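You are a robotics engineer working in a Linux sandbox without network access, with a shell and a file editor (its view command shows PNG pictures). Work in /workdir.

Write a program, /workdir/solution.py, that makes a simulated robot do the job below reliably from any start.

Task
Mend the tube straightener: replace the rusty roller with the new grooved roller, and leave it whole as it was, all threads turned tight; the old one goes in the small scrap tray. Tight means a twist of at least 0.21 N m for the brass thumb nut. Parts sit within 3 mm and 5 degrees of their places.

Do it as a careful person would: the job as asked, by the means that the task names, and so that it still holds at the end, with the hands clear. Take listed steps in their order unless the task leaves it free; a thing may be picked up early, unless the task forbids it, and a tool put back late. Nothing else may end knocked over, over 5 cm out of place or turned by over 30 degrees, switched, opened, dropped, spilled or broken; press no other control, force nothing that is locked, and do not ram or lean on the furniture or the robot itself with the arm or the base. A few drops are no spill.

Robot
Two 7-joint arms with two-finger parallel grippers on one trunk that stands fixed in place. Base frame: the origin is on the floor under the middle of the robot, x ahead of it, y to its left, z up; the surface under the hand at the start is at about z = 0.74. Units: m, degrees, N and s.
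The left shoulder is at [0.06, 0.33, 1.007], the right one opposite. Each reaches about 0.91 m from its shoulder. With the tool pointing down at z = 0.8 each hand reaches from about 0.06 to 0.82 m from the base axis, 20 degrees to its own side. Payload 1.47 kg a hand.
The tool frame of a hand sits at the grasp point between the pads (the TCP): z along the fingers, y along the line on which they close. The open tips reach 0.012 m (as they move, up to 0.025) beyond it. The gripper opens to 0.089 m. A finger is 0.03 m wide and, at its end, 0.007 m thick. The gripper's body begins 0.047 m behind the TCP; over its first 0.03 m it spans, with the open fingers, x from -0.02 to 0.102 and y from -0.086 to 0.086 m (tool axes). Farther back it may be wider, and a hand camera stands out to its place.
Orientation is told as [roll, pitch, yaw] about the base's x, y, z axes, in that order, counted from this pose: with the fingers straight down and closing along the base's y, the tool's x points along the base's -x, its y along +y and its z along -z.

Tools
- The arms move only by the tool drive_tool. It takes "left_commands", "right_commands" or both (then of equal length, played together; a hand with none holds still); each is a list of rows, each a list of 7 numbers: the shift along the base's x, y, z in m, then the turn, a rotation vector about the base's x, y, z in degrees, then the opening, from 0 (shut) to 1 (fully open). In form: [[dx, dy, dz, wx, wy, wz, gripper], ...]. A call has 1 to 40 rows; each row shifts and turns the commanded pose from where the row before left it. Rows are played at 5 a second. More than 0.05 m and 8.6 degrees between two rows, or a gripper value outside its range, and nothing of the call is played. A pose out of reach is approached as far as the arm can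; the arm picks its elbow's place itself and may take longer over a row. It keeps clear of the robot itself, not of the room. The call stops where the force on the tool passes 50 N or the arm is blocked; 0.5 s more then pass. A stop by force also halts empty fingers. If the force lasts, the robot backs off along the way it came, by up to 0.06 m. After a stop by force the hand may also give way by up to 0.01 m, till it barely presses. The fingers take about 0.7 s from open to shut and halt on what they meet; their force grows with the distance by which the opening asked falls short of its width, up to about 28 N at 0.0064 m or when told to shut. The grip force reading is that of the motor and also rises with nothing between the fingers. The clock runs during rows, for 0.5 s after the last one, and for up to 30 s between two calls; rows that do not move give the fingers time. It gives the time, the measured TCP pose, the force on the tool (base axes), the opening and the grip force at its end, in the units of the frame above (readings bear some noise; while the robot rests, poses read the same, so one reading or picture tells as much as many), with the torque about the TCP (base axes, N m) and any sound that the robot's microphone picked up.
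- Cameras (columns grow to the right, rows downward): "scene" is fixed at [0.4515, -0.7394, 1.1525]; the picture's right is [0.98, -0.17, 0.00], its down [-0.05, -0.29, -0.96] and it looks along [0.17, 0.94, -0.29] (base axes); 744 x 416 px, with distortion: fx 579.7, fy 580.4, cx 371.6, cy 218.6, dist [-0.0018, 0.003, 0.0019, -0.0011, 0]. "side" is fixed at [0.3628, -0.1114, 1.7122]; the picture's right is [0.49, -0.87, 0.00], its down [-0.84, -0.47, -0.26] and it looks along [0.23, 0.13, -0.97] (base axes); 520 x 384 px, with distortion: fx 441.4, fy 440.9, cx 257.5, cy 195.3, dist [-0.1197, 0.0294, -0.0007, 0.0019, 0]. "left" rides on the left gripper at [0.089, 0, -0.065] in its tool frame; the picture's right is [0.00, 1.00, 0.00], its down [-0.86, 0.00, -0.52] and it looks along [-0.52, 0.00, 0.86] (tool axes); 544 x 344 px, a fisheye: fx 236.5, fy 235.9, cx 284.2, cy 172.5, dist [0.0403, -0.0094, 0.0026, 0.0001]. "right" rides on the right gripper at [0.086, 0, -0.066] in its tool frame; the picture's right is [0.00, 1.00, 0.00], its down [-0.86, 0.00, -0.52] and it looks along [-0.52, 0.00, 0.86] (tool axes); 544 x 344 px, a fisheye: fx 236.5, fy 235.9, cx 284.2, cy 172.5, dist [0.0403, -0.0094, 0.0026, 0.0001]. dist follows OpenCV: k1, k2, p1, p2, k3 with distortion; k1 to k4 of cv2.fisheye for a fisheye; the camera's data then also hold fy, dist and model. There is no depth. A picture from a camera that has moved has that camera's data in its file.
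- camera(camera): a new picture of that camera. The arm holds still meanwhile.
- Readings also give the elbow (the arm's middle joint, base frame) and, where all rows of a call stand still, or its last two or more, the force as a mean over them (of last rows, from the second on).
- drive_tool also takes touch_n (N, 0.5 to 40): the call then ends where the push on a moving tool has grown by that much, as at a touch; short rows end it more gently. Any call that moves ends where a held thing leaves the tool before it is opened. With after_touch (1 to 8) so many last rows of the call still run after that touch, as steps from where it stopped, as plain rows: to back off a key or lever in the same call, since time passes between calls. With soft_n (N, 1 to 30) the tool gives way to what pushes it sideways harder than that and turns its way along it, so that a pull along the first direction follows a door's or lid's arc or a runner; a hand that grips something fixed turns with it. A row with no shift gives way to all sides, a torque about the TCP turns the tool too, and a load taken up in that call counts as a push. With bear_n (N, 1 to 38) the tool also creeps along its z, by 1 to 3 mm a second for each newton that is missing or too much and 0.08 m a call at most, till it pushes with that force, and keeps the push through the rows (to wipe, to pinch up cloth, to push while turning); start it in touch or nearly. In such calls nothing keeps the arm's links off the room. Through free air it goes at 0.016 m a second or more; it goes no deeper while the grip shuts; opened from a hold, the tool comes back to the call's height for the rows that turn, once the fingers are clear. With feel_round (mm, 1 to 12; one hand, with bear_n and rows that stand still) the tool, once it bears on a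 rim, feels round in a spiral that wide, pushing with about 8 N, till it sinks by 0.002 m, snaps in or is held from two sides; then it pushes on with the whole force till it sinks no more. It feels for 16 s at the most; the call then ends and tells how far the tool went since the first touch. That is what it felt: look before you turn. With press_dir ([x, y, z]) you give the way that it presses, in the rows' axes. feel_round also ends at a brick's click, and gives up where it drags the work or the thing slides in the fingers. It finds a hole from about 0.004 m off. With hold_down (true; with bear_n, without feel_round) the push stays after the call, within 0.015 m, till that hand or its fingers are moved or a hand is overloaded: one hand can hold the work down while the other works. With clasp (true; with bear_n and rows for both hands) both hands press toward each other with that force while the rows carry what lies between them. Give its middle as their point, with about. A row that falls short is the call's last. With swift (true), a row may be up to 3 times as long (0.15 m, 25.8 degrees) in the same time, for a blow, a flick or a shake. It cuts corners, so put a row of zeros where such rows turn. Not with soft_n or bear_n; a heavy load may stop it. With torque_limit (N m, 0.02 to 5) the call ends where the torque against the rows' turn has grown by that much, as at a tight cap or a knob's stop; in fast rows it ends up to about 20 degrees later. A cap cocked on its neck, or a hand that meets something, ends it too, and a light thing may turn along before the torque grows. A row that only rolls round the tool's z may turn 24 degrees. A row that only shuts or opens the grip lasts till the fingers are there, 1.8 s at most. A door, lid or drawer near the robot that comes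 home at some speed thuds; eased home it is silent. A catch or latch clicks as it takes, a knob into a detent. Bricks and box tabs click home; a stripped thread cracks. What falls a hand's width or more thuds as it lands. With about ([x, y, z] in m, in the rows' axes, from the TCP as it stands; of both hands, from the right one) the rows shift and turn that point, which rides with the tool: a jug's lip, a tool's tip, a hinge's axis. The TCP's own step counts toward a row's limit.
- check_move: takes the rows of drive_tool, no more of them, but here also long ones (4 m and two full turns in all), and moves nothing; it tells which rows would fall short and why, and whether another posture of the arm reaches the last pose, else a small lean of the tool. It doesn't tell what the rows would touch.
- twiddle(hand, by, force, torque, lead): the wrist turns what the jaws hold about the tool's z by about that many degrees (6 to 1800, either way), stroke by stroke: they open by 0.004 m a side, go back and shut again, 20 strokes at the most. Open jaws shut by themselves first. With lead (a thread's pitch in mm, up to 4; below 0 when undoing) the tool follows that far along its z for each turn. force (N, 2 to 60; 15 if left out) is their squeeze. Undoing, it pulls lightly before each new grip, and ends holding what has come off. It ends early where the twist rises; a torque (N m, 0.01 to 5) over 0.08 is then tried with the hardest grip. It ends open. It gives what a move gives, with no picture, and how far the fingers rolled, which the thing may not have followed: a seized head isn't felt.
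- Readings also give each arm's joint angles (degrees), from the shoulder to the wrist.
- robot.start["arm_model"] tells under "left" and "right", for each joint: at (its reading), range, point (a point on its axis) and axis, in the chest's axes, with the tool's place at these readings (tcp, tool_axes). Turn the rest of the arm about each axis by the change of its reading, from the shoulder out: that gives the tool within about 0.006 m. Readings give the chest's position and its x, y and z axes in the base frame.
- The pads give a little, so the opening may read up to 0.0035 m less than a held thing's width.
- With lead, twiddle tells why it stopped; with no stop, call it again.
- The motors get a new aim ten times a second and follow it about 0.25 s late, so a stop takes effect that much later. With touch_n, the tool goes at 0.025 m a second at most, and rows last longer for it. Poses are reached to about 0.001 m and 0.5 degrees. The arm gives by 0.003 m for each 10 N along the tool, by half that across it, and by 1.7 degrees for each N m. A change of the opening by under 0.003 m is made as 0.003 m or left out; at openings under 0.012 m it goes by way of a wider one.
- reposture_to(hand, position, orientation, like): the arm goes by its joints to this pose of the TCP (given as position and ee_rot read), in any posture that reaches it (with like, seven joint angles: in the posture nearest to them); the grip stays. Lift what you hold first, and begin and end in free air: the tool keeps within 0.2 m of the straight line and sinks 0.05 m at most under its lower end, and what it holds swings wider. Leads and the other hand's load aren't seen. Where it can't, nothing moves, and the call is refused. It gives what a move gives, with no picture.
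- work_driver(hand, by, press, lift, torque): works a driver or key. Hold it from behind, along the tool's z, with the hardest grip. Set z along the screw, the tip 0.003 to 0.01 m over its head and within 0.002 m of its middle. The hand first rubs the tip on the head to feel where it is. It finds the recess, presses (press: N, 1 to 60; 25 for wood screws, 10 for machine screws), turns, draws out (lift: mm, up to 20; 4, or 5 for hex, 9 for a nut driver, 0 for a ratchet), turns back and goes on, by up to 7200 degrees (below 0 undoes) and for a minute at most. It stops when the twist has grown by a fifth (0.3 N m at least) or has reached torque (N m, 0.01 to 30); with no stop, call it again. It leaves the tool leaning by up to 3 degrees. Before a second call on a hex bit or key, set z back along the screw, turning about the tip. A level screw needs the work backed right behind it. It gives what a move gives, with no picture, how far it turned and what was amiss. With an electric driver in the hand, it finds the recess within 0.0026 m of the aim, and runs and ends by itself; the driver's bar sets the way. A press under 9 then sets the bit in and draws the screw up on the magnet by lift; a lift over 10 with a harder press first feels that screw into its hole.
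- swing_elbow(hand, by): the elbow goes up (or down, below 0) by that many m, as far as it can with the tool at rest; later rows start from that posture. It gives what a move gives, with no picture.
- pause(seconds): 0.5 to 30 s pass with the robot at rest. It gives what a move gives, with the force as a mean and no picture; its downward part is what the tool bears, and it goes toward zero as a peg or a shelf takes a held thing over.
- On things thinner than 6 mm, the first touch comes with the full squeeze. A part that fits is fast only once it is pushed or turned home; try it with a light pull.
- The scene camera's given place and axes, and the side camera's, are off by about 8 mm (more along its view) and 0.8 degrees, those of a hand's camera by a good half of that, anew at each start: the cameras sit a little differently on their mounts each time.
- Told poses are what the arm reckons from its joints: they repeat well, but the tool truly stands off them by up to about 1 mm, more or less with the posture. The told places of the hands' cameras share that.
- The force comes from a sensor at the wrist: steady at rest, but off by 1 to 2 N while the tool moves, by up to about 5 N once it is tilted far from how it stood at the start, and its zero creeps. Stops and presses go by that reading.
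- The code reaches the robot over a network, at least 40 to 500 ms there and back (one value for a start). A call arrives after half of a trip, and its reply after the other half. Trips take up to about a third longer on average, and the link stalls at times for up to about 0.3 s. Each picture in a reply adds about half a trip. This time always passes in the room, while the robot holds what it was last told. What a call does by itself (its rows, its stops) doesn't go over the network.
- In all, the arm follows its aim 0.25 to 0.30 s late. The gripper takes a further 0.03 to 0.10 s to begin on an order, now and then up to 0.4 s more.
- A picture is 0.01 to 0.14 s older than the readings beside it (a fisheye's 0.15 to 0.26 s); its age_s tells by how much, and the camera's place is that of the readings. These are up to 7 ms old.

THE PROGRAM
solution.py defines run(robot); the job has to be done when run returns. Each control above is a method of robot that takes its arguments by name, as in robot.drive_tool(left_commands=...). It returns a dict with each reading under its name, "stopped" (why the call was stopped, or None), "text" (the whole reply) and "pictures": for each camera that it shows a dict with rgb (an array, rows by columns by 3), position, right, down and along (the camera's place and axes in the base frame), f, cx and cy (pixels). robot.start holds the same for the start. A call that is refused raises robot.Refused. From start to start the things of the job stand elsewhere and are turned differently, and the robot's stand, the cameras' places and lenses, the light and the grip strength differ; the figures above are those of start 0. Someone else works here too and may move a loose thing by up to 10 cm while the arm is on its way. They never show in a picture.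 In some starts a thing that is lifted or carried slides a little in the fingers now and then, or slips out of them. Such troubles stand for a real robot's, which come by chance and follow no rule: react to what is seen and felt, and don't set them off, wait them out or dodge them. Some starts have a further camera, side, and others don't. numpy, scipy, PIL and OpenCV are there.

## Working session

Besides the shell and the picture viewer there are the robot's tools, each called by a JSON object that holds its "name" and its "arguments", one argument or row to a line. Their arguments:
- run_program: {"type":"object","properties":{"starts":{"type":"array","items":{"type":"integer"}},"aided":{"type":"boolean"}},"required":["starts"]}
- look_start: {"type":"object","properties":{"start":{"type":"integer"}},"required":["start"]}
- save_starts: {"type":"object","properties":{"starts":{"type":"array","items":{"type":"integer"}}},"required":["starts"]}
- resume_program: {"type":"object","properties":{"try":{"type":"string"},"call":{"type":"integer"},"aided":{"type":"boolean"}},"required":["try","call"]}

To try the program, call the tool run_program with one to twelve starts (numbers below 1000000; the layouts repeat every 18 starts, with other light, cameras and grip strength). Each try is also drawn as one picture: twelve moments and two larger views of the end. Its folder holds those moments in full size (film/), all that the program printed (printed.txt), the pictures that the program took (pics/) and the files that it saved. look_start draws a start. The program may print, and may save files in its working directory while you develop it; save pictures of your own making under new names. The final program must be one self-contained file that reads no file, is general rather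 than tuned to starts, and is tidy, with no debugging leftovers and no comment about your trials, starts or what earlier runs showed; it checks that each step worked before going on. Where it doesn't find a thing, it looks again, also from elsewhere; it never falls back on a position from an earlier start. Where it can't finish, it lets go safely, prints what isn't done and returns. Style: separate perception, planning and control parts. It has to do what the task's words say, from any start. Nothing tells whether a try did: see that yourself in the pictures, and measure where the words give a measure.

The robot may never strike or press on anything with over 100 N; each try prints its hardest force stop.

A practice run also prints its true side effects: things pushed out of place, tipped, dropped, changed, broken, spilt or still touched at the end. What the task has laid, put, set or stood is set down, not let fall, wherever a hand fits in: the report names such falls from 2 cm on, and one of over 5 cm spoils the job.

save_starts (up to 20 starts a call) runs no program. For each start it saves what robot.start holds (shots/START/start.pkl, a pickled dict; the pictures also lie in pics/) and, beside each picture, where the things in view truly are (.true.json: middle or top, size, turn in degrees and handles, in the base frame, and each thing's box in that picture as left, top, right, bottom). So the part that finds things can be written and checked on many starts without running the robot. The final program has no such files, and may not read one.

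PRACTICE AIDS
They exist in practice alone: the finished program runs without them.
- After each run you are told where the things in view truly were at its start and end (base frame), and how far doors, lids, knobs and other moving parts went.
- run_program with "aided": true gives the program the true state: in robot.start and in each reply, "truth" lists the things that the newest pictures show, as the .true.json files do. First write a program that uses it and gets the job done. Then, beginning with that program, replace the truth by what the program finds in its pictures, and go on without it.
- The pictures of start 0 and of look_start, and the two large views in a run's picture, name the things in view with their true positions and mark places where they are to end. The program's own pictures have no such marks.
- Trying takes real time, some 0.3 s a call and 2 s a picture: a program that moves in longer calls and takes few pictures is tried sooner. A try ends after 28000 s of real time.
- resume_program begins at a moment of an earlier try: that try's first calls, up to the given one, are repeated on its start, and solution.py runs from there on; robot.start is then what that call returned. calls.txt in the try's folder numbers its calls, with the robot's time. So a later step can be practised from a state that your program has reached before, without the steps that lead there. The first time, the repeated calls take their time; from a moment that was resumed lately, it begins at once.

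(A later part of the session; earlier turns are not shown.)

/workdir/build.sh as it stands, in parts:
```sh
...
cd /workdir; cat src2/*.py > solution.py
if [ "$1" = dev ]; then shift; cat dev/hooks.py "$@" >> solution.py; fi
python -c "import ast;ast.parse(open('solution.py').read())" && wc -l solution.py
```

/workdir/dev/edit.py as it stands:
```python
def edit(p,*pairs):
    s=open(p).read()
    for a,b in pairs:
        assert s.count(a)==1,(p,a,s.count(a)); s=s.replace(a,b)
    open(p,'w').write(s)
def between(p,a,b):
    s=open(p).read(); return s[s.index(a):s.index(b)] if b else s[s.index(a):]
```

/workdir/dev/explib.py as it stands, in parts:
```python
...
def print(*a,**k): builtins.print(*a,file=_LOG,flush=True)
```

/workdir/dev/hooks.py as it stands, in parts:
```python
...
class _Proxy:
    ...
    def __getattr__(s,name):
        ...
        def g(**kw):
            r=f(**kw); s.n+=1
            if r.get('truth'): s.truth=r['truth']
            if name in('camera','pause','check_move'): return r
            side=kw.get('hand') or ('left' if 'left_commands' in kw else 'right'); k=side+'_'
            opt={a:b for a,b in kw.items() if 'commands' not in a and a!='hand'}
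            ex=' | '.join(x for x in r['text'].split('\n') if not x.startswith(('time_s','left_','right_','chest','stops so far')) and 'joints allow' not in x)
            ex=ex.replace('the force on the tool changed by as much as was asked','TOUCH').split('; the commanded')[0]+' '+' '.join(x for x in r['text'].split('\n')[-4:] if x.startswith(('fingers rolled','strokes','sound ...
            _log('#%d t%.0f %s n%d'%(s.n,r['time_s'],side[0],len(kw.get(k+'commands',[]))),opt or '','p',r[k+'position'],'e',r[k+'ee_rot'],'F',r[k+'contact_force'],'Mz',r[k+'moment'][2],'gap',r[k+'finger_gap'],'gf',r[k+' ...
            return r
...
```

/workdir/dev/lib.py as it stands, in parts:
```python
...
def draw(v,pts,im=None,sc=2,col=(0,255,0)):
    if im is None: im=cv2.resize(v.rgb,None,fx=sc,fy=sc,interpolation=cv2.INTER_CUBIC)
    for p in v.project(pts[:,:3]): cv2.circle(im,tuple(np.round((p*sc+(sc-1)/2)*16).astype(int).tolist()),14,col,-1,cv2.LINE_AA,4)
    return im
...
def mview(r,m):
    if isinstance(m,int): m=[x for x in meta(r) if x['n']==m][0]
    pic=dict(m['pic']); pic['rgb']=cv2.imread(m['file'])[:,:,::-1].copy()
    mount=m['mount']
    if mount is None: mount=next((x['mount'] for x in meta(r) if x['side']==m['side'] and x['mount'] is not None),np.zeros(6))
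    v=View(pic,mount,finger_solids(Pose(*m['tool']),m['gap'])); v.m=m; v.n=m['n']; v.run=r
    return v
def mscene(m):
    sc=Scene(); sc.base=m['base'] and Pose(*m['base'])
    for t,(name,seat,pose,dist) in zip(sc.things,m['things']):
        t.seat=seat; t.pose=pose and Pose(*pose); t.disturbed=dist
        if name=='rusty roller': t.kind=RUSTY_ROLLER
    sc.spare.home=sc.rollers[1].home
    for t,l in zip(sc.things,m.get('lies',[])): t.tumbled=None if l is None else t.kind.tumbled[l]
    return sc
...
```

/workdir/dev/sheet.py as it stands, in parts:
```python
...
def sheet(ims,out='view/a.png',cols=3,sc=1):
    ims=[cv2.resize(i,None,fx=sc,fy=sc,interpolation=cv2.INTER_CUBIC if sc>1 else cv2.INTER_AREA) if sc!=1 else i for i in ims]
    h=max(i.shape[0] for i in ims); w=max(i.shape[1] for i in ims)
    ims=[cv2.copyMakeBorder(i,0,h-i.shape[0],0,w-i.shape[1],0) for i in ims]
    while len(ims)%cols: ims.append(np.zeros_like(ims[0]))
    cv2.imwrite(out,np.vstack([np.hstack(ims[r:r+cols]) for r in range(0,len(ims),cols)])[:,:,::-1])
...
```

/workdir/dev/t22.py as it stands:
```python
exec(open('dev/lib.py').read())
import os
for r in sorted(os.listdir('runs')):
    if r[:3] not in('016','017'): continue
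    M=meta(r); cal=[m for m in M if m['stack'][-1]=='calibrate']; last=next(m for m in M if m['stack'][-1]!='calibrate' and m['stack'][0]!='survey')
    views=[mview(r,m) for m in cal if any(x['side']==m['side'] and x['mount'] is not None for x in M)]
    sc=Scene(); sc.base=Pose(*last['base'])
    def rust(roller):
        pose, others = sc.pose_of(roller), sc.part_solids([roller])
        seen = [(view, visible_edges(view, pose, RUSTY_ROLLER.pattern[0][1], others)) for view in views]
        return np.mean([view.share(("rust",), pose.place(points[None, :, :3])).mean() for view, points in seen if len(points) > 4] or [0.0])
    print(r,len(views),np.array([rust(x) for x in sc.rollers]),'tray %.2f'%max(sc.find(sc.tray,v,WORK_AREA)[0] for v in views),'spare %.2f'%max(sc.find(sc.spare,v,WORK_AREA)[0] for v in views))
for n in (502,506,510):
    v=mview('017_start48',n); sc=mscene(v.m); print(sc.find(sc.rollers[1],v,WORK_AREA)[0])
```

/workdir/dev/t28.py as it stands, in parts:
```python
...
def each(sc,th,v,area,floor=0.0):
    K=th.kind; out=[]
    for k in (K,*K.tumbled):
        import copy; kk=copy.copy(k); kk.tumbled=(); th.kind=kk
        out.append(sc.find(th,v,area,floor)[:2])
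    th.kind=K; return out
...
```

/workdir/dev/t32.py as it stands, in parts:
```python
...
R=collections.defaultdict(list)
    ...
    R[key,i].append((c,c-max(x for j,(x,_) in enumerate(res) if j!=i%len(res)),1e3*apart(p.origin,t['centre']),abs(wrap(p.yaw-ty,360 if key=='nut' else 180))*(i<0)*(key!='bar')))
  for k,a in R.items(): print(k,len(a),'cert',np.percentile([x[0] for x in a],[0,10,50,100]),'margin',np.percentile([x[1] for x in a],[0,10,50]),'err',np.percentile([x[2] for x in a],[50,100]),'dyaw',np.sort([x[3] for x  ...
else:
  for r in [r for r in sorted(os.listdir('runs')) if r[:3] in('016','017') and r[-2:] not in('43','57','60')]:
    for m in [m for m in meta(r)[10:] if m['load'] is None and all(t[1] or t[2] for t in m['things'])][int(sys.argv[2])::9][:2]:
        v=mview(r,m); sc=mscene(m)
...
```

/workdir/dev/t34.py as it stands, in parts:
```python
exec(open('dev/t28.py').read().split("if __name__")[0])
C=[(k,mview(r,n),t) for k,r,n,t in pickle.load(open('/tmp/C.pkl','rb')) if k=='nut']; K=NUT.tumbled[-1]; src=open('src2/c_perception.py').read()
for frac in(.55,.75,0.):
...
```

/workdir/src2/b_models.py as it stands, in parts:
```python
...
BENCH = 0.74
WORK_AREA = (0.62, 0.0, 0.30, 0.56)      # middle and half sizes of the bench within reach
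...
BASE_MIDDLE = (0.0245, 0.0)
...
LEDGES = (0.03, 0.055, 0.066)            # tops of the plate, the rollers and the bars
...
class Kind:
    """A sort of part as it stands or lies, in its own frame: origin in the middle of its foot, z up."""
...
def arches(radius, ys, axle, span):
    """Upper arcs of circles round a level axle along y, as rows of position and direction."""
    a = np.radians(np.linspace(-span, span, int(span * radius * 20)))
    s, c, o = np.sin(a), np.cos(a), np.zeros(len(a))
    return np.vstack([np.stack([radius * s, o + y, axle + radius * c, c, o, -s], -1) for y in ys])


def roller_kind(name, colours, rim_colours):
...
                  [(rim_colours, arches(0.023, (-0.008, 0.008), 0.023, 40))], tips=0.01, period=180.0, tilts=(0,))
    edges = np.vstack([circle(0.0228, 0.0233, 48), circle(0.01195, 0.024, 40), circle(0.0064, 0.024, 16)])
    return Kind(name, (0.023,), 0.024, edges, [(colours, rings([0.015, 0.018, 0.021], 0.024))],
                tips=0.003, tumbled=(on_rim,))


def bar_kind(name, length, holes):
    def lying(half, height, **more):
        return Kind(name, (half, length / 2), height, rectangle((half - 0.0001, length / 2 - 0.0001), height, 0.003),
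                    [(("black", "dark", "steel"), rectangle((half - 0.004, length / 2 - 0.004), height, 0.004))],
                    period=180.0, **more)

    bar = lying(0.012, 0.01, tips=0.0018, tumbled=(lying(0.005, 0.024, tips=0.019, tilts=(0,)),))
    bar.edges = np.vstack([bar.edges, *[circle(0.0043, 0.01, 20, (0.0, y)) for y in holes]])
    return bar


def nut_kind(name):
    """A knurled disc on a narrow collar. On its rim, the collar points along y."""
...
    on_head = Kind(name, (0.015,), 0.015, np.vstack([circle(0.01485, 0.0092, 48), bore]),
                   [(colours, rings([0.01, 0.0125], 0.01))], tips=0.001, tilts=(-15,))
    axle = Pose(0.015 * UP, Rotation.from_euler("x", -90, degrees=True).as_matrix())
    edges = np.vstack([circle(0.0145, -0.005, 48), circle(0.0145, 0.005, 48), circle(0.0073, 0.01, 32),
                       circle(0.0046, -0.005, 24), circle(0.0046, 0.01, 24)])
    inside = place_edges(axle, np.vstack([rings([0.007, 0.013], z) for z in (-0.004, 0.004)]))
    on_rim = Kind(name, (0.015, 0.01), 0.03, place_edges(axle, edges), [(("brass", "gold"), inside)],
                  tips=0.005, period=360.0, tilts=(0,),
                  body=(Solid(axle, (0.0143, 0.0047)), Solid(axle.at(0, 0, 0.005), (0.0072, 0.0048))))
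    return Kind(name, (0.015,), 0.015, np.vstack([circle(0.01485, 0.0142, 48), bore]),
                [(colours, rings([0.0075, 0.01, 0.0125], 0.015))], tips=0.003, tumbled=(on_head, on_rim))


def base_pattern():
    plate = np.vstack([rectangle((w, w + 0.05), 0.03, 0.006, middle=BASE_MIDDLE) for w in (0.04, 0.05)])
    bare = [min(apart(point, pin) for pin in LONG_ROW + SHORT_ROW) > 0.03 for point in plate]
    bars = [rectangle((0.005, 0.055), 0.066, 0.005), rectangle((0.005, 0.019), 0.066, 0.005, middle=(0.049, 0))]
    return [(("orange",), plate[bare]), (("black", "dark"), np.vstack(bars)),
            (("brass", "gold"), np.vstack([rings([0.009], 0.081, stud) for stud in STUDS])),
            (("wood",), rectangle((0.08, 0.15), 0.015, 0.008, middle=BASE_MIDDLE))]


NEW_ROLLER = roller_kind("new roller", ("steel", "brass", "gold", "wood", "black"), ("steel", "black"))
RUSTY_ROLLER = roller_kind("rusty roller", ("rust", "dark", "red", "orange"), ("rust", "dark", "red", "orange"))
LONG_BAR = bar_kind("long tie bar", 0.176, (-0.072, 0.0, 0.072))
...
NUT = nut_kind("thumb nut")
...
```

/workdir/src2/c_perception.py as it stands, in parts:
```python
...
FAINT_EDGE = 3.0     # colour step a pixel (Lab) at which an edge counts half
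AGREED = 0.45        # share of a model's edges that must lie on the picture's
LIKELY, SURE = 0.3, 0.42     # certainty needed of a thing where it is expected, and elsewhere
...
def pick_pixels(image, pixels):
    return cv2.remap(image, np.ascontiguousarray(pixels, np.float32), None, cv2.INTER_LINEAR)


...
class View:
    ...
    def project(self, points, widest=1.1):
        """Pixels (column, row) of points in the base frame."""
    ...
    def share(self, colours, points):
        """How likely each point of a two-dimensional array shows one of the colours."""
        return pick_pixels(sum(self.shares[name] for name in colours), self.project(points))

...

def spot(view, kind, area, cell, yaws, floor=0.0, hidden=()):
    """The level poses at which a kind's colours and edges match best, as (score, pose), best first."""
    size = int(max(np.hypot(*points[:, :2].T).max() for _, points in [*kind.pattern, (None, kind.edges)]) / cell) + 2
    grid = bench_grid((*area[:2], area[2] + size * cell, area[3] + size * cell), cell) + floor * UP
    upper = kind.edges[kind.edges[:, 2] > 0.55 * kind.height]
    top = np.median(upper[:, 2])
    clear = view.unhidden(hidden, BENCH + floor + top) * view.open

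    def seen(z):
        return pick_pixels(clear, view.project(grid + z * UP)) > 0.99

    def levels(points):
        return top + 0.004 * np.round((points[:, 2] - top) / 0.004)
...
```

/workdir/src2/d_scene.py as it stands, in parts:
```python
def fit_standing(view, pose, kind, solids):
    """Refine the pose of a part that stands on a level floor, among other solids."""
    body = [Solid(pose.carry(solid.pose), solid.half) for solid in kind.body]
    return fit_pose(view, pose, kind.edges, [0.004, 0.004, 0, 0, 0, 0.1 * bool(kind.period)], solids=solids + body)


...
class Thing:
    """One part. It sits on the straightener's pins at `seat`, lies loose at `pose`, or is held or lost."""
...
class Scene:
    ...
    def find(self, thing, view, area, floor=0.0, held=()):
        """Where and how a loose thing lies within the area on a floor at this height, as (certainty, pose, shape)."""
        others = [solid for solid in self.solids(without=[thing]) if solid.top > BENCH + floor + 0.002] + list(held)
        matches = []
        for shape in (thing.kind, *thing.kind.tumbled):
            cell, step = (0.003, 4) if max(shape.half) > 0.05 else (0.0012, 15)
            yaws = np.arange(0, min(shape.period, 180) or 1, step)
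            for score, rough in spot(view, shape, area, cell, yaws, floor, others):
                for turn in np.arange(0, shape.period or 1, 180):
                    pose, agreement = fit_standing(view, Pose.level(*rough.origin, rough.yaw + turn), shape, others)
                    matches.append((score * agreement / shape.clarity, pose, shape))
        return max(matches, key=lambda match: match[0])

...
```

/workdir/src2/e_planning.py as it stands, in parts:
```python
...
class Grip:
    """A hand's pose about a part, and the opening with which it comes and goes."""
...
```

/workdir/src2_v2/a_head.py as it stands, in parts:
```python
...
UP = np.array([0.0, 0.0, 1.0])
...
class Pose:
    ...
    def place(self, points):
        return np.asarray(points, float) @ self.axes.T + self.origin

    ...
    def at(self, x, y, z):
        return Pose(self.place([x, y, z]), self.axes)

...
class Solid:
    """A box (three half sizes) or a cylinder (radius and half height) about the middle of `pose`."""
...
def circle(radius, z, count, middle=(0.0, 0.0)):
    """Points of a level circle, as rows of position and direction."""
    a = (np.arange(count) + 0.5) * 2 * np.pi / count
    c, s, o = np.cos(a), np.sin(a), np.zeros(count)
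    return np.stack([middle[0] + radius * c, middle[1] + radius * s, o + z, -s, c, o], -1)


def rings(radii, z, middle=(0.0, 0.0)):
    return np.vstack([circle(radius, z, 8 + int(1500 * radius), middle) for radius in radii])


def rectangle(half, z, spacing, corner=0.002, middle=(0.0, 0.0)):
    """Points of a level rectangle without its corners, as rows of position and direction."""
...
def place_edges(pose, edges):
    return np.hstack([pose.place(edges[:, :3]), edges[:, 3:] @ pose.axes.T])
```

```bash
cd /workdir && python - <<'EOF'
exec(open('dev/edit.py').read())
edit('src2/c_perception.py',('kind.edges[:, 2] > 0.55 * kind.height','kind.edges[:, 2] > kind.height - 0.0075'))
EOF
sed -i 's/\[int(sys.argv\[2\])::9\]\[:2\]/[int(sys.argv[2])::9][:1]/' dev/t32.py
(python dev/t32.py true; timeout 500 python dev/t32.py false 3) > /tmp/f0.txt & (timeout 560 python dev/t32.py false 8 > /tmp/f1.txt); wait; cat /tmp/f0.txt /tmp/f1.txt
```

```text
('bar', -1) 6 cert [0.57 0.6  0.65 0.74] margin [0.47 0.47 0.5 ] err [1.33 1.52] dyaw [0. 0. 0. 0.]
('nut', -1) 32 cert [0.27 0.28 0.37 0.55] margin [-0.03  0.07  0.15] err [2.39 4.47] dyaw [  2.32   2.7    2.9  179.81]
('nut', 1) 25 cert [0.64 0.66 0.73 0.85] margin [0.11 0.16 0.25] err [2.34 3.99] dyaw [0. 0. 0. 0.]
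('roller', -1) 13 cert [0.34 0.39 0.47 0.52] margin [0.26 0.31 0.39] err [1.09 3.29] dyaw [0.62 0.84 0.93 1.24]
('rusty', -1) 11 cert [0.37 0.43 0.48 0.54] margin [0.3  0.34 0.4 ] err [0.89 5.53] dyaw [0.54 0.55 0.6  0.76]
('thumb nut', 0, 'bench') 19 [0.35 0.33 0.29 0.27 0.23] 016_start61 251 [ 0.86 -0.26  0.74]
('thumb nut', 1, 'bench') 19 [0.36 0.34 0.32 0.29 0.24] 017_start48 226 [0.88 0.09 0.74]
('thumb nut', 2, 'bench') 19 [0.21 0.2  0.17 0.16 0.12] 016_start55 245 [ 0.92 -0.47  0.74]
('thumb nut', 9, 'time') 19 [5.64 5.54 5.43 5.42 5.33] 017_start48 0 0
('thumb nut', 0, 'ledge') 57 [0.24 0.24 0.23 0.23 0.06] 016_start47 245 [ 0.55 -0.13  0.81]
('thumb nut', 1, 'ledge') 57 [0.24 0.24 0.23 0.2  0.06] 016_start62 245 [ 0.55 -0.2   0.81]
('thumb nut', 2, 'ledge') 57 [0.15 0.13 0.13 0.13 0.05] 016_start47 245 [ 0.57 -0.12  0.77]
('new roller', 0, 'bench') 19 [0.23 0.19 0.19 0.18 0.15] 016_start50 242 [ 0.52 -0.37  0.74]
('new roller', 1, 'bench') 19 [0.48 0.32 0.32 0.3  0.13] 017_start48 226 [0.89 0.18 0.74]
('new roller', 9, 'time') 19 [3.4  3.39 3.37 3.35 3.24] 016_start55 0 0
('new roller', 0, 'ledge') 57 [0.2  0.19 0.16 0.14 0.04] 016_start50 242 [0.59 0.04 0.8 ]
('new roller', 1, 'ledge') 57 [0.2  0.16 0.13 0.12 0.04] 016_start56 244 [0.68 0.02 0.81]
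('rusty roller', 0, 'bench') 19 [0.24 0.15 0.15 0.13 0.06] 016_start61 251 [ 0.84 -0.26  0.74]
('rusty roller', 1, 'bench') 19 [0.44 0.42 0.35 0.26 0.18] 016_start56 244 [0.88 0.02 0.74]
('rusty roller', 9, 'time') 19 [3.42 3.4  3.33 3.33 3.2 ] 016_start55 0 0
('rusty roller', 0, 'ledge') 57 [0.17 0.15 0.15 0.15 0.02] 016_start49 257 [0.64 0.14 0.81]
('rusty roller', 1, 'ledge') 57 [0.21 0.2  0.2  0.19 0.08] 016_start50 242 [0.69 0.04 0.77]
('long tie bar', 0, 'bench') 19 [0.28 0.2  0.19 0.18 0.16] 016_start56 244 [ 0.85 -0.08  0.74]
('long tie bar', 1, 'bench') 19 [0.57 0.52 0.45 0.42 0.35] 016_start49 257 [ 0.58 -0.53  0.74]
('long tie bar', 9, 'time') 19 [1.98 1.95 1.93 1.9  1.77] 017_start63 0 0
('long tie bar', 0, 'ledge') 57 [0.22 0.19 0.19 0.16 0.09] 017_start53 230 [0.51 0.05 0.8 ]
('long tie bar', 1, 'ledge') 57 [0.46 0.36 0.31 0.3  0.16] 016_start52 242 [0.66 0.07 0.77]
('thumb nut', 0, 'bench') 14 [0.34 0.25 0.24 0.23 0.2 ] 016_start61 320 [ 0.89 -0.09  0.74]
('thumb nut', 1, 'bench') 14 [0.38 0.26 0.25 0.24 0.22] 016_start61 320 [ 0.9  -0.09  0.74]
('thumb nut', 2, 'bench') 14 [0.16 0.13 0.11 0.1  0.08] 017_start45 329 [0.91 0.   0.74]
('thumb nut', 9, 'time') 14 [5.4  5.4  5.28 5.28 5.16] 017_start46 0 0
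('thumb nut', 0, 'ledge') 42 [0.26 0.22 0.21 0.21 0.13] 017_start45 329 [ 0.48 -0.14  0.77]
('thumb nut', 1, 'ledge') 42 [0.41 0.33 0.3  0.21 0.14] 017_start45 329 [ 0.48 -0.14  0.77]
('thumb nut', 2, 'ledge') 42 [0.33 0.29 0.29 0.28 0.1 ] 016_start56 296 [ 0.58 -0.08  0.81]
('new roller', 0, 'bench') 14 [0.19 0.17 0.16 0.15 0.14] 017_start58 316 [ 0.92 -0.14  0.74]
('new roller', 1, 'bench') 14 [0.23 0.19 0.17 0.14 0.13] 017_start45 329 [ 0.84 -0.09  0.74]
('new roller', 9, 'time') 14 [3.37 3.33 3.26 3.22 3.18] 017_start46 0 0
('new roller', 0, 'ledge') 42 [0.24 0.23 0.19 0.16 0.11] 017_start45 329 [ 0.48 -0.14  0.77]
('new roller', 1, 'ledge') 42 [0.27 0.26 0.25 0.19 0.1 ] 017_start41 314 [ 0.62 -0.02  0.81]
('rusty roller', 0, 'bench') 14 [0.18 0.16 0.15 0.15 0.08] 016_start61 320 [ 0.88 -0.09  0.74]
('rusty roller', 1, 'bench') 14 [0.24 0.23 0.22 0.19 0.17] 017_start45 329 [0.82 0.   0.74]
('rusty roller', 9, 'time') 14 [3.26 3.25 3.24 3.22 3.17] 017_start46 0 0
('rusty roller', 0, 'ledge') 42 [0.13 0.13 0.13 0.11 0.07] 017_start63 324 [ 0.71 -0.06  0.81]
('rusty roller', 1, 'ledge') 42 [0.24 0.24 0.23 0.23 0.17] 017_start51 319 [0.54 0.04 0.77]
('long tie bar', 0, 'bench') 14 [0.25 0.22 0.2  0.19 0.19] 017_start63 324 [ 0.7  -0.55  0.74]
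('long tie bar', 1, 'bench') 14 [0.52 0.42 0.42 0.41 0.37] 016_start56 296 [ 0.53 -0.52  0.74]
('long tie bar', 9, 'time') 14 [1.84 1.83 1.82 1.78 1.73] 017_start46 0 0
('long tie bar', 0, 'ledge') 42 [0.2  0.19 0.19 0.19 0.1 ] 017_start53 292 [ 0.55 -0.07  0.81]
('long tie bar', 1, 'ledge') 42 [0.39 0.35 0.35 0.33 0.23] 017_start51 319 [ 0.69 -0.05  0.8 ]
```

```bash
cd /workdir && python - <<'EOF'
exec(open('dev/edit.py').read())
p='src2/b_models.py'
edit(p,(between(p,'def roller_kind','def base_pattern'),'''def roller_kind(name, colours, rim_colours):
    on_rim = Kind(name, (0.023, 0.012), 0.046, arches(0.0228, (-0.0113, -0.0048, 0.0048, 0.0113), 0.023, 60),
                  [(rim_colours, arches(0.023, (-0.008, 0.008), 0.023, 40)), (("wood", "red"), rings([0.04], 0.02))],
                  tips=0.01, period=180.0, clarity=0.8, tilts=(0,))
    edges = np.vstack([circle(0.0228, 0.0233, 48), circle(0.01195, 0.024, 40), circle(0.0064, 0.024, 16)])
    return Kind(name, (0.023,), 0.024, edges, [(colours, rings([0.015, 0.018, 0.021], 0.024))],
                tips=0.003, tumbled=(on_rim,))


def bar_kind(name, length, holes):
    half, colours = length / 2, ("black", "dark", "steel")
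    on_edge = Kind(name, (0.005, half), 0.024, rectangle((0.0049, half), 0.024, 0.003),
                   [(colours, rectangle((0.002, half - 0.004), 0.024, 0.004)),
                    *[(("wood",), rectangle((0.002, half), 0.012, 0.004, middle=(x, 0))) for x in (-0.02, 0.02)]],
                   tips=0.019, period=180.0, tilts=(0,))
    edges = np.vstack([rectangle((0.0119, half - 0.0001), 0.01, 0.003),
                       *[circle(0.0043, 0.01, 20, (0.0, y)) for y in holes]])
    return Kind(name, (0.012, half), 0.01, edges, [(colours, rectangle((0.008, half - 0.004), 0.01, 0.004))],
                tips=0.0018, period=180.0, tumbled=(on_edge,))


def nut_kind(name):
    """A knurled disc on a narrow collar. On its rim, the collar points along y."""
    colours, bore = ("brass", "gold", "steel", "wood"), circle(0.0046, 0.015, 24)
    on_head = Kind(name, (0.015,), 0.015, np.vstack([circle(0.01485, 0.0092, 48), bore]),
                   [(colours, rings([0.01, 0.0125], 0.01))], tips=0.001, tilts=(-15,))
    axle = Pose(0.015 * UP, Rotation.from_euler("x", -90, degrees=True).as_matrix())
    edges = np.vstack([circle(0.0145, -0.005, 48), circle(0.0145, 0.005, 48), circle(0.0073, 0.01, 32),
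                       circle(0.0046, -0.005, 24), circle(0.0046, 0.01, 24)])
    inside = np.vstack([rings([0.007, 0.013], z) for z in (-0.004, 0.004)])
    on_rim = Kind(name, (0.015, 0.01), 0.03, place_edges(axle, edges),
                  [(("brass", "gold"), place_edges(axle, inside)), (("wood",), rings([0.027], 0.015))],
                  tips=0.005, period=360.0, clarity=0.65, tilts=(0,),
                  body=(Solid(axle, (0.0143, 0.0047)), Solid(axle.at(0, 0, 0.005), (0.0072, 0.0048))))
    return Kind(name, (0.015,), 0.015, np.vstack([circle(0.01485, 0.0142, 48), bore]),
                [(colours, rings([0.0075, 0.01, 0.0125], 0.015))], tips=0.003, tumbled=(on_head, on_rim))


'''))
s=open('dev/t32.py').read()
s=s.replace("for k,a in R.items():\n      a.sort","for k,a in R.items():\n    if k[1] not in(0,9):\n      a.sort")
open('dev/t32.py','w').write(s)
EOF
(python dev/t32.py true; timeout 500 python dev/t32.py false 8) > /tmp/f0.txt & (timeout 560 python dev/t32.py false 3 > /tmp/f1.txt); wait; cat /tmp/f0.txt /tmp/f1.txt
```

```text
('bar', -1) 6 cert [0.61 0.63 0.67 0.75] margin [0.5  0.5  0.52] err [1.35 1.63] dyaw [0. 0. 0. 0.]
('nut', -1) 32 cert [0.24 0.48 0.61 0.87] margin [0.04 0.27 0.38] err [ 2.45 12.18] dyaw [  2.51   2.7    8.61 179.81]
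('nut', 1) 25 cert [0.64 0.66 0.73 0.85] margin [0.11 0.16 0.25] err [2.34 3.99] dyaw [0. 0. 0. 0.]
('roller', -1) 13 cert [0.48 0.53 0.61 0.7 ] margin [0.4  0.45 0.52] err [1.09 3.4 ] dyaw [0.75 0.84 0.94 1.33]
('rusty', -1) 11 cert [0.52 0.57 0.64 0.72] margin [0.45 0.51 0.56] err [0.89 5.53] dyaw [0.54 0.55 0.6  0.76]
('thumb nut', 1, 'bench') 14 [0.38 0.26 0.25 0.24 0.22] 016_start61 320 [ 0.9  -0.09  0.74]
('thumb nut', 2, 'bench') 14 [0.19 0.19 0.18 0.17 0.13] 017_start46 290 [0.53 0.44 0.74]
('thumb nut', 1, 'ledge') 42 [0.41 0.33 0.3  0.21 0.14] 017_start45 329 [ 0.48 -0.14  0.77]
('thumb nut', 2, 'ledge') 42 [0.42 0.39 0.37 0.36 0.17] 016_start56 296 [ 0.58 -0.08  0.81]
('new roller', 1, 'bench') 14 [0.21 0.19 0.19 0.18 0.16] 017_start45 329 [0.88 0.02 0.74]
('new roller', 1, 'ledge') 42 [0.28 0.26 0.26 0.16 0.12] 017_start45 329 [ 0.57 -0.19  0.81]
('rusty roller', 1, 'bench') 14 [0.3  0.21 0.21 0.2  0.18] 017_start51 319 [ 0.56 -0.03  0.74]
('rusty roller', 1, 'ledge') 42 [0.3  0.3  0.28 0.27 0.19] 017_start63 324 [ 0.49 -0.07  0.8 ]
('long tie bar', 1, 'bench') 14 [0.6  0.57 0.39 0.38 0.32] 017_start51 319 [ 0.79 -0.1   0.74]
('long tie bar', 1, 'ledge') 42 [0.47 0.47 0.42 0.42 0.17] 017_start44 306 [ 0.69 -0.07  0.77]
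('thumb nut', 1, 'bench') 19 [0.36 0.34 0.32 0.29 0.24] 017_start48 226 [0.88 0.09 0.74]
('thumb nut', 2, 'bench') 19 [0.34 0.29 0.27 0.24 0.21] 017_start45 230 [0.56 0.35 0.74]
('thumb nut', 1, 'ledge') 57 [0.24 0.24 0.23 0.2  0.06] 016_start62 245 [ 0.55 -0.2   0.81]
('thumb nut', 2, 'ledge') 57 [0.21 0.21 0.19 0.18 0.08] 016_start52 242 [ 0.71 -0.08  0.77]
('new roller', 1, 'bench') 19 [0.29 0.27 0.23 0.23 0.16] 016_start49 257 [ 0.84 -0.08  0.74]
('new roller', 1, 'ledge') 57 [0.2  0.2  0.16 0.15 0.06] 016_start56 244 [0.68 0.02 0.81]
('rusty roller', 1, 'bench') 19 [0.43 0.39 0.37 0.35 0.21] 016_start49 257 [ 0.87 -0.07  0.74]
('rusty roller', 1, 'ledge') 57 [0.24 0.22 0.21 0.2  0.12] 016_start62 245 [ 0.55 -0.23  0.77]
('long tie bar', 1, 'bench') 19 [0.47 0.44 0.44 0.39 0.32] 017_start44 249 [0.55 0.43 0.74]
('long tie bar', 1, 'ledge') 57 [0.35 0.31 0.27 0.26 0.13] 016_start64 248 [ 0.61 -0.19  0.8 ]
```

```bash
cd /workdir && cat > dev/t35.py <<'EOF'
exec(open('dev/t28.py').read().split("if __name__")[0])
ims=[]
for r,n,K,i,floors in [('017_start51',319,LONG_BAR,1,[0]),('017_start44',249,LONG_BAR,1,[0]),('017_start44',306,LONG_BAR,1,[.03]),('016_start49',257,RUSTY_ROLLER,1,[0]),('016_start56',296,NUT,2,[.066]),('017_start45',230,NUT,2,[0])]:
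    v=mview(r,n); sc=mscene(v.m); c,p=each(sc,Thing(K),v,WORK_AREA if not floors[0] else (*sc.base.place([*BASE_MIDDLE,0])[:2],.12,.12),floors[0])[i]; k=K.tumbled[i-1]
    print(r,n,'%.2f'%c,'dist %.2f'%np.linalg.norm(p.origin-v.origin),[round(float(v.share(col,p.place(pts[None,:,:3])).mean()),2) for col,pts in k.pattern],fit_standing(v,p,k,[])[1])
    ims.append(cv2.resize(draw(v,place_edges(p,k.edges),sc=2),None,fx=.5,fy=.5,interpolation=cv2.INTER_AREA))
sheet(ims,'view/a.png',cols=3)
EOF
python dev/t35.py
```

```text
017_start51 319 0.60 dist 0.39 [0.19, 0.93, 0.89] 0.7951765180338949
017_start44 249 0.47 dist 0.45 [0.18, 0.9, 0.93] 0.70618886846865
017_start44 306 0.47 dist 0.32 [0.19, 0.77, 0.89] 0.7145622959712977
016_start49 257 0.43 dist 0.24 [0.87, 0.43] 0.49978623989002624
016_start56 296 0.42 dist 0.13 [0.42, 0.27] 0.5403760290218403
017_start45 230 0.34 dist 0.35 [0.1, 0.85] 0.4550441631339227
```

View /workdir/view/a.png

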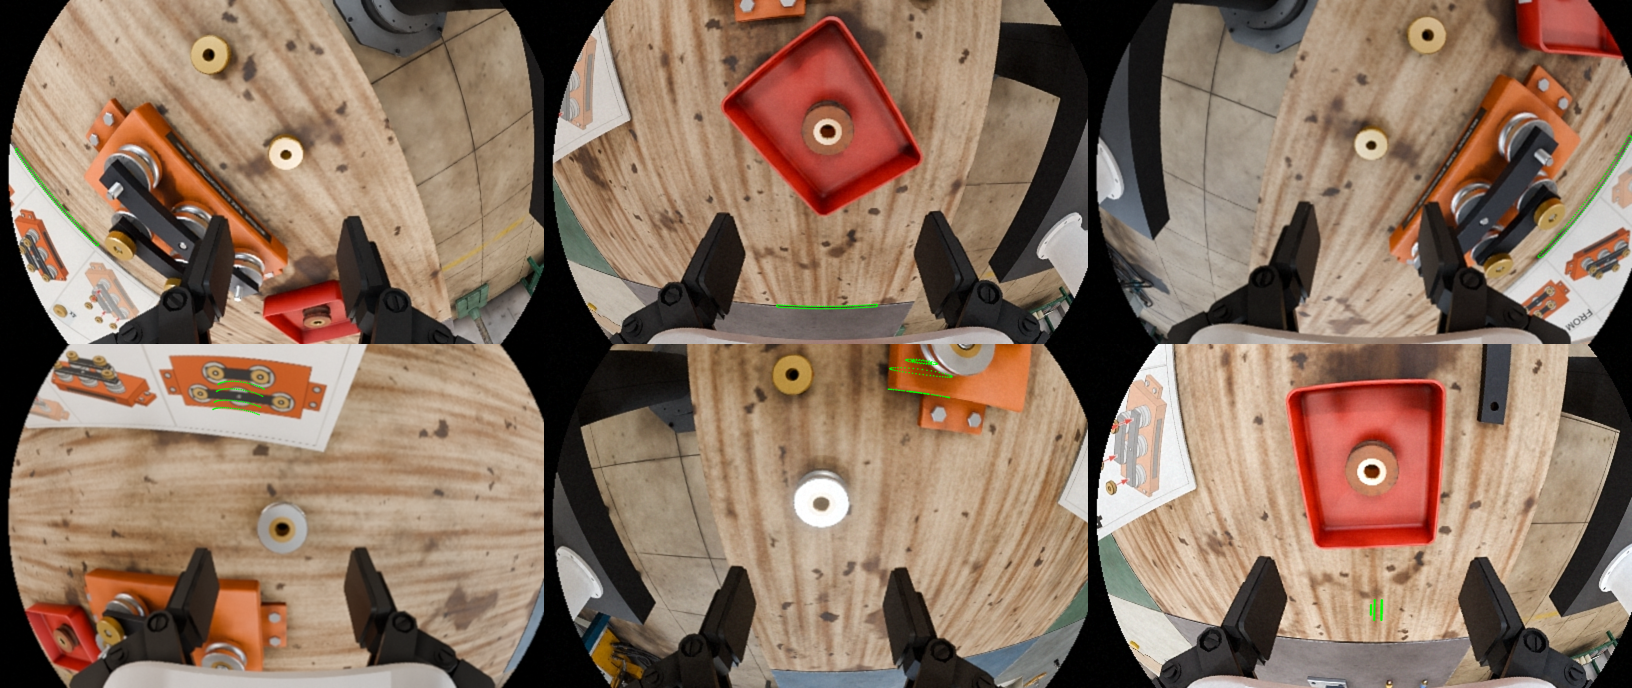

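```bash
cd /workdir && python - <<'EOF'
exec(open('dev/edit.py').read())
edit('src2/c_perception.py',('''
    def seen(z):
        return pick_pixels(clear, view.project(grid + z * UP)) > 0.99
''','''    steep = np.linalg.norm(grid - view.origin, axis=-1) < SLANT * (view.origin[2] - BENCH - floor)

    def seen(z):
        return steep & (pick_pixels(clear, view.project(grid + z * UP)) > 0.99)
'''),('AGREED = 0.45 ','SLANT = 1.65         # greatest distance at which things are told apart, in camera heights\nAGREED = 0.45 '))
edit('src2/d_scene.py',('for shape in (thing.kind, *thing.kind.tumbled):','for shape in (thing.kind, *thing.kind.tumbled) if floor < LEDGES[0] / 2 else (thing.kind,):'))
s=open('dev/t22.py').read().replace('sc.find(sc.tray,v,WORK_AREA)','sc.find(sc.tray,v,WORK_AREA)').split('for n in (502')[0].replace("    print(r,len(views)","    NEW_ROLLER.tumbled=()\n    print(r,len(views)")
open('dev/t22.py','w').write(s)
EOF
python dev/t17.py | awk '{print $1,$2,$7,$8,$13}' | tr '\n' ';' & python dev/t22.py > /tmp/f0.txt; wait; echo; cat /tmp/f0.txt
```

```text
0 0.67 0.28 0.77 0.28;1 0.68 0.27 0.75 0.30;2 0.54 0.29 0.62 0.28;3 0.74 0.27 0.68 0.29;4 0.74 0.30 0.63 0.28;5 0.59 0.28 0.51 0.28;6 0.70 0.30 0.70 0.29;7 0.55 0.29 0.62 0.30;8 0.68 0.28 0.68 0.28;9 0.66 0.27 0.70 0.27;10 0.69 0.27 0.69 0.29;11 0.72 0.28 0.62 0.30;12 0.70 0.33 0.77 0.29;13 0.62 0.31 0.49 0.32;14 0.69 0.26 0.75 0.28;15 0.55 0.29 0.69 0.29;16 0.57 0.28 0.65 0.27;17 0.62 0.29 0.63 0.26;18 0.64 0.29 0.66 0.30;19 0.67 0.27 0.57 0.28;20 0.60 0.28 0.56 0.29;21 0.71 0.26 0.67 0.28;22 0.65 0.33 0.64 0.28;23 0.54 0.29 0.60 0.29;24 0.66 0.30 0.69 0.26;25 0.64 0.26 0.63 0.29;26 0.66 0.28 0.65 0.29;27 0.65 0.27 0.58 0.30;29 0.67 0.30 0.66 0.26;30 0.61 0.26 0.64 0.29;32 0.72 0.26 0.66 0.25;33 0.67 0.26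 0.57 0.29;34 0.65 0.28 0.65 0.30;35 0.75 0.28 0.62 0.28;36 0.63 0.27 0.58 0.28;37 0.68 0.27 0.57 0.26;38 0.65 0.29 0.55 0.28;39 0.71 0.31 0.60 0.31;
016_start42 4 [0.   0.77 0.   0.   0.  ] tray 0.33 spare 0.69
016_start47 4 [0.   0.83 0.   0.   0.  ] tray 0.29 spare 0.65
016_start49 8 [0.   0.85 0.   0.01 0.01] tray 0.80 spare 0.77
016_start50 8 [0.   0.84 0.   0.   0.  ] tray 0.63 spare 0.81
016_start52 8 [0.   0.83 0.   0.   0.  ] tray 0.73 spare 0.76
016_start54 8 [0.   0.85 0.   0.01 0.  ] tray 0.63 spare 0.81
016_start55 8 [0.   0.85 0.   0.   0.  ] tray 0.56 spare 0.64
016_start56 8 [0.   0.85 0.   0.01 0.01] tray 0.60 spare 0.73
016_start61 8 [0.02 0.78 0.   0.06 0.03] tray 0.55 spare 0.72
016_start62 4 [0.   0.79 0.   0.01 0.01] tray 0.38 spare 0.73
016_start64 8 [0.   0.85 0.   0.01 0.01] tray 0.43 spare 0.80
016_start66 4 [0.   0.83 0.   0.   0.  ] tray 0.39 spare 0.61
017_start41 8 [0.   0.84 0.   0.01 0.01] tray 0.50 spare 0.82
017_start43 8 [0.   0.85 0.   0.01 0.  ] tray 0.56 spare 0.78
017_start44 8 [0.01 0.79 0.   0.05 0.05] tray 0.61 spare 0.81
017_start45 8 [0.   0.85 0.   0.   0.  ] tray 0.79 spare 0.74
017_start46 8 [0.   0.85 0.01 0.   0.  ] tray 0.52 spare 0.74
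017_start48 8 [0.   0.82 0.   0.01 0.01] tray 0.58 spare 0.83
017_start51 8 [0.   0.85 0.   0.01 0.  ] tray 0.63 spare 0.75
017_start53 8 [0.   0.86 0.   0.01 0.  ] tray 0.68 spare 0.72
017_start57 8 [0.   0.84 0.   0.   0.  ] tray 0.56 spare 0.76
017_start58 8 [0.   0.81 0.   0.   0.  ] tray 0.57 spare 0.76
017_start60 8 [0.   0.83 0.   0.01 0.  ] tray 0.67 spare 0.64
017_start63 8 [0.   0.86 0.   0.01 0.01] tray 0.76 spare 0.76
```

```bash
cd /workdir && python - <<'EOF'
exec(open('dev/edit.py').read())
edit('src2/c_perception.py',('< SLANT * (view.origin[2] - BENCH - floor)','< slant * (view.origin[2] - BENCH)'),
('SLANT = 1.65         # greatest distance at which things are told apart, in camera heights','SLANT = 1.65         # greatest distance at which tumbled parts are told apart, in camera heights'),
('floor=0.0, hidden=()):','floor=0.0, hidden=(), slant=math.inf):'))
edit('src2/d_scene.py',('for shape in (thing.kind, *thing.kind.tumbled) if floor < LEDGES[0] / 2 else (thing.kind,):','for shape in (thing.kind, *(thing.kind.tumbled if floor < 0.01 else ())):'),
('''            for score, rough in spot(view, shape, area, cell, yaws, floor, others):''','''            slant = math.inf if shape is thing.kind else SLANT
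            for score, rough in spot(view, shape, area, cell, yaws, floor, others, slant):'''))
edit('dev/hooks.py',("if r.get('truth'): s.truth=r['truth']","if r.get('truth') is not None: s.truth=r['truth']"))
EOF
cat > dev/ends.py <<'EOF'
# summary of a batch from logs: setbacks, turn-overs
import sys,glob,re
for d in sorted(glob.glob(f'runs/{sys.argv[1]}_*'),key=lambda d:int(d.split('start')[1])):
    L=open(d+'/log.txt').read().split('\n')
    ev=[l.strip()[2:60] for l in L if re.match(r' *> (turn_over|search)',l)]
    print(d[5:],len(ev),'; '.join(re.sub(r' Grip.*| \[.*','',e) for e in ev)[:300])
EOF
./build.sh dev
```

```text
1492 solution.py
```

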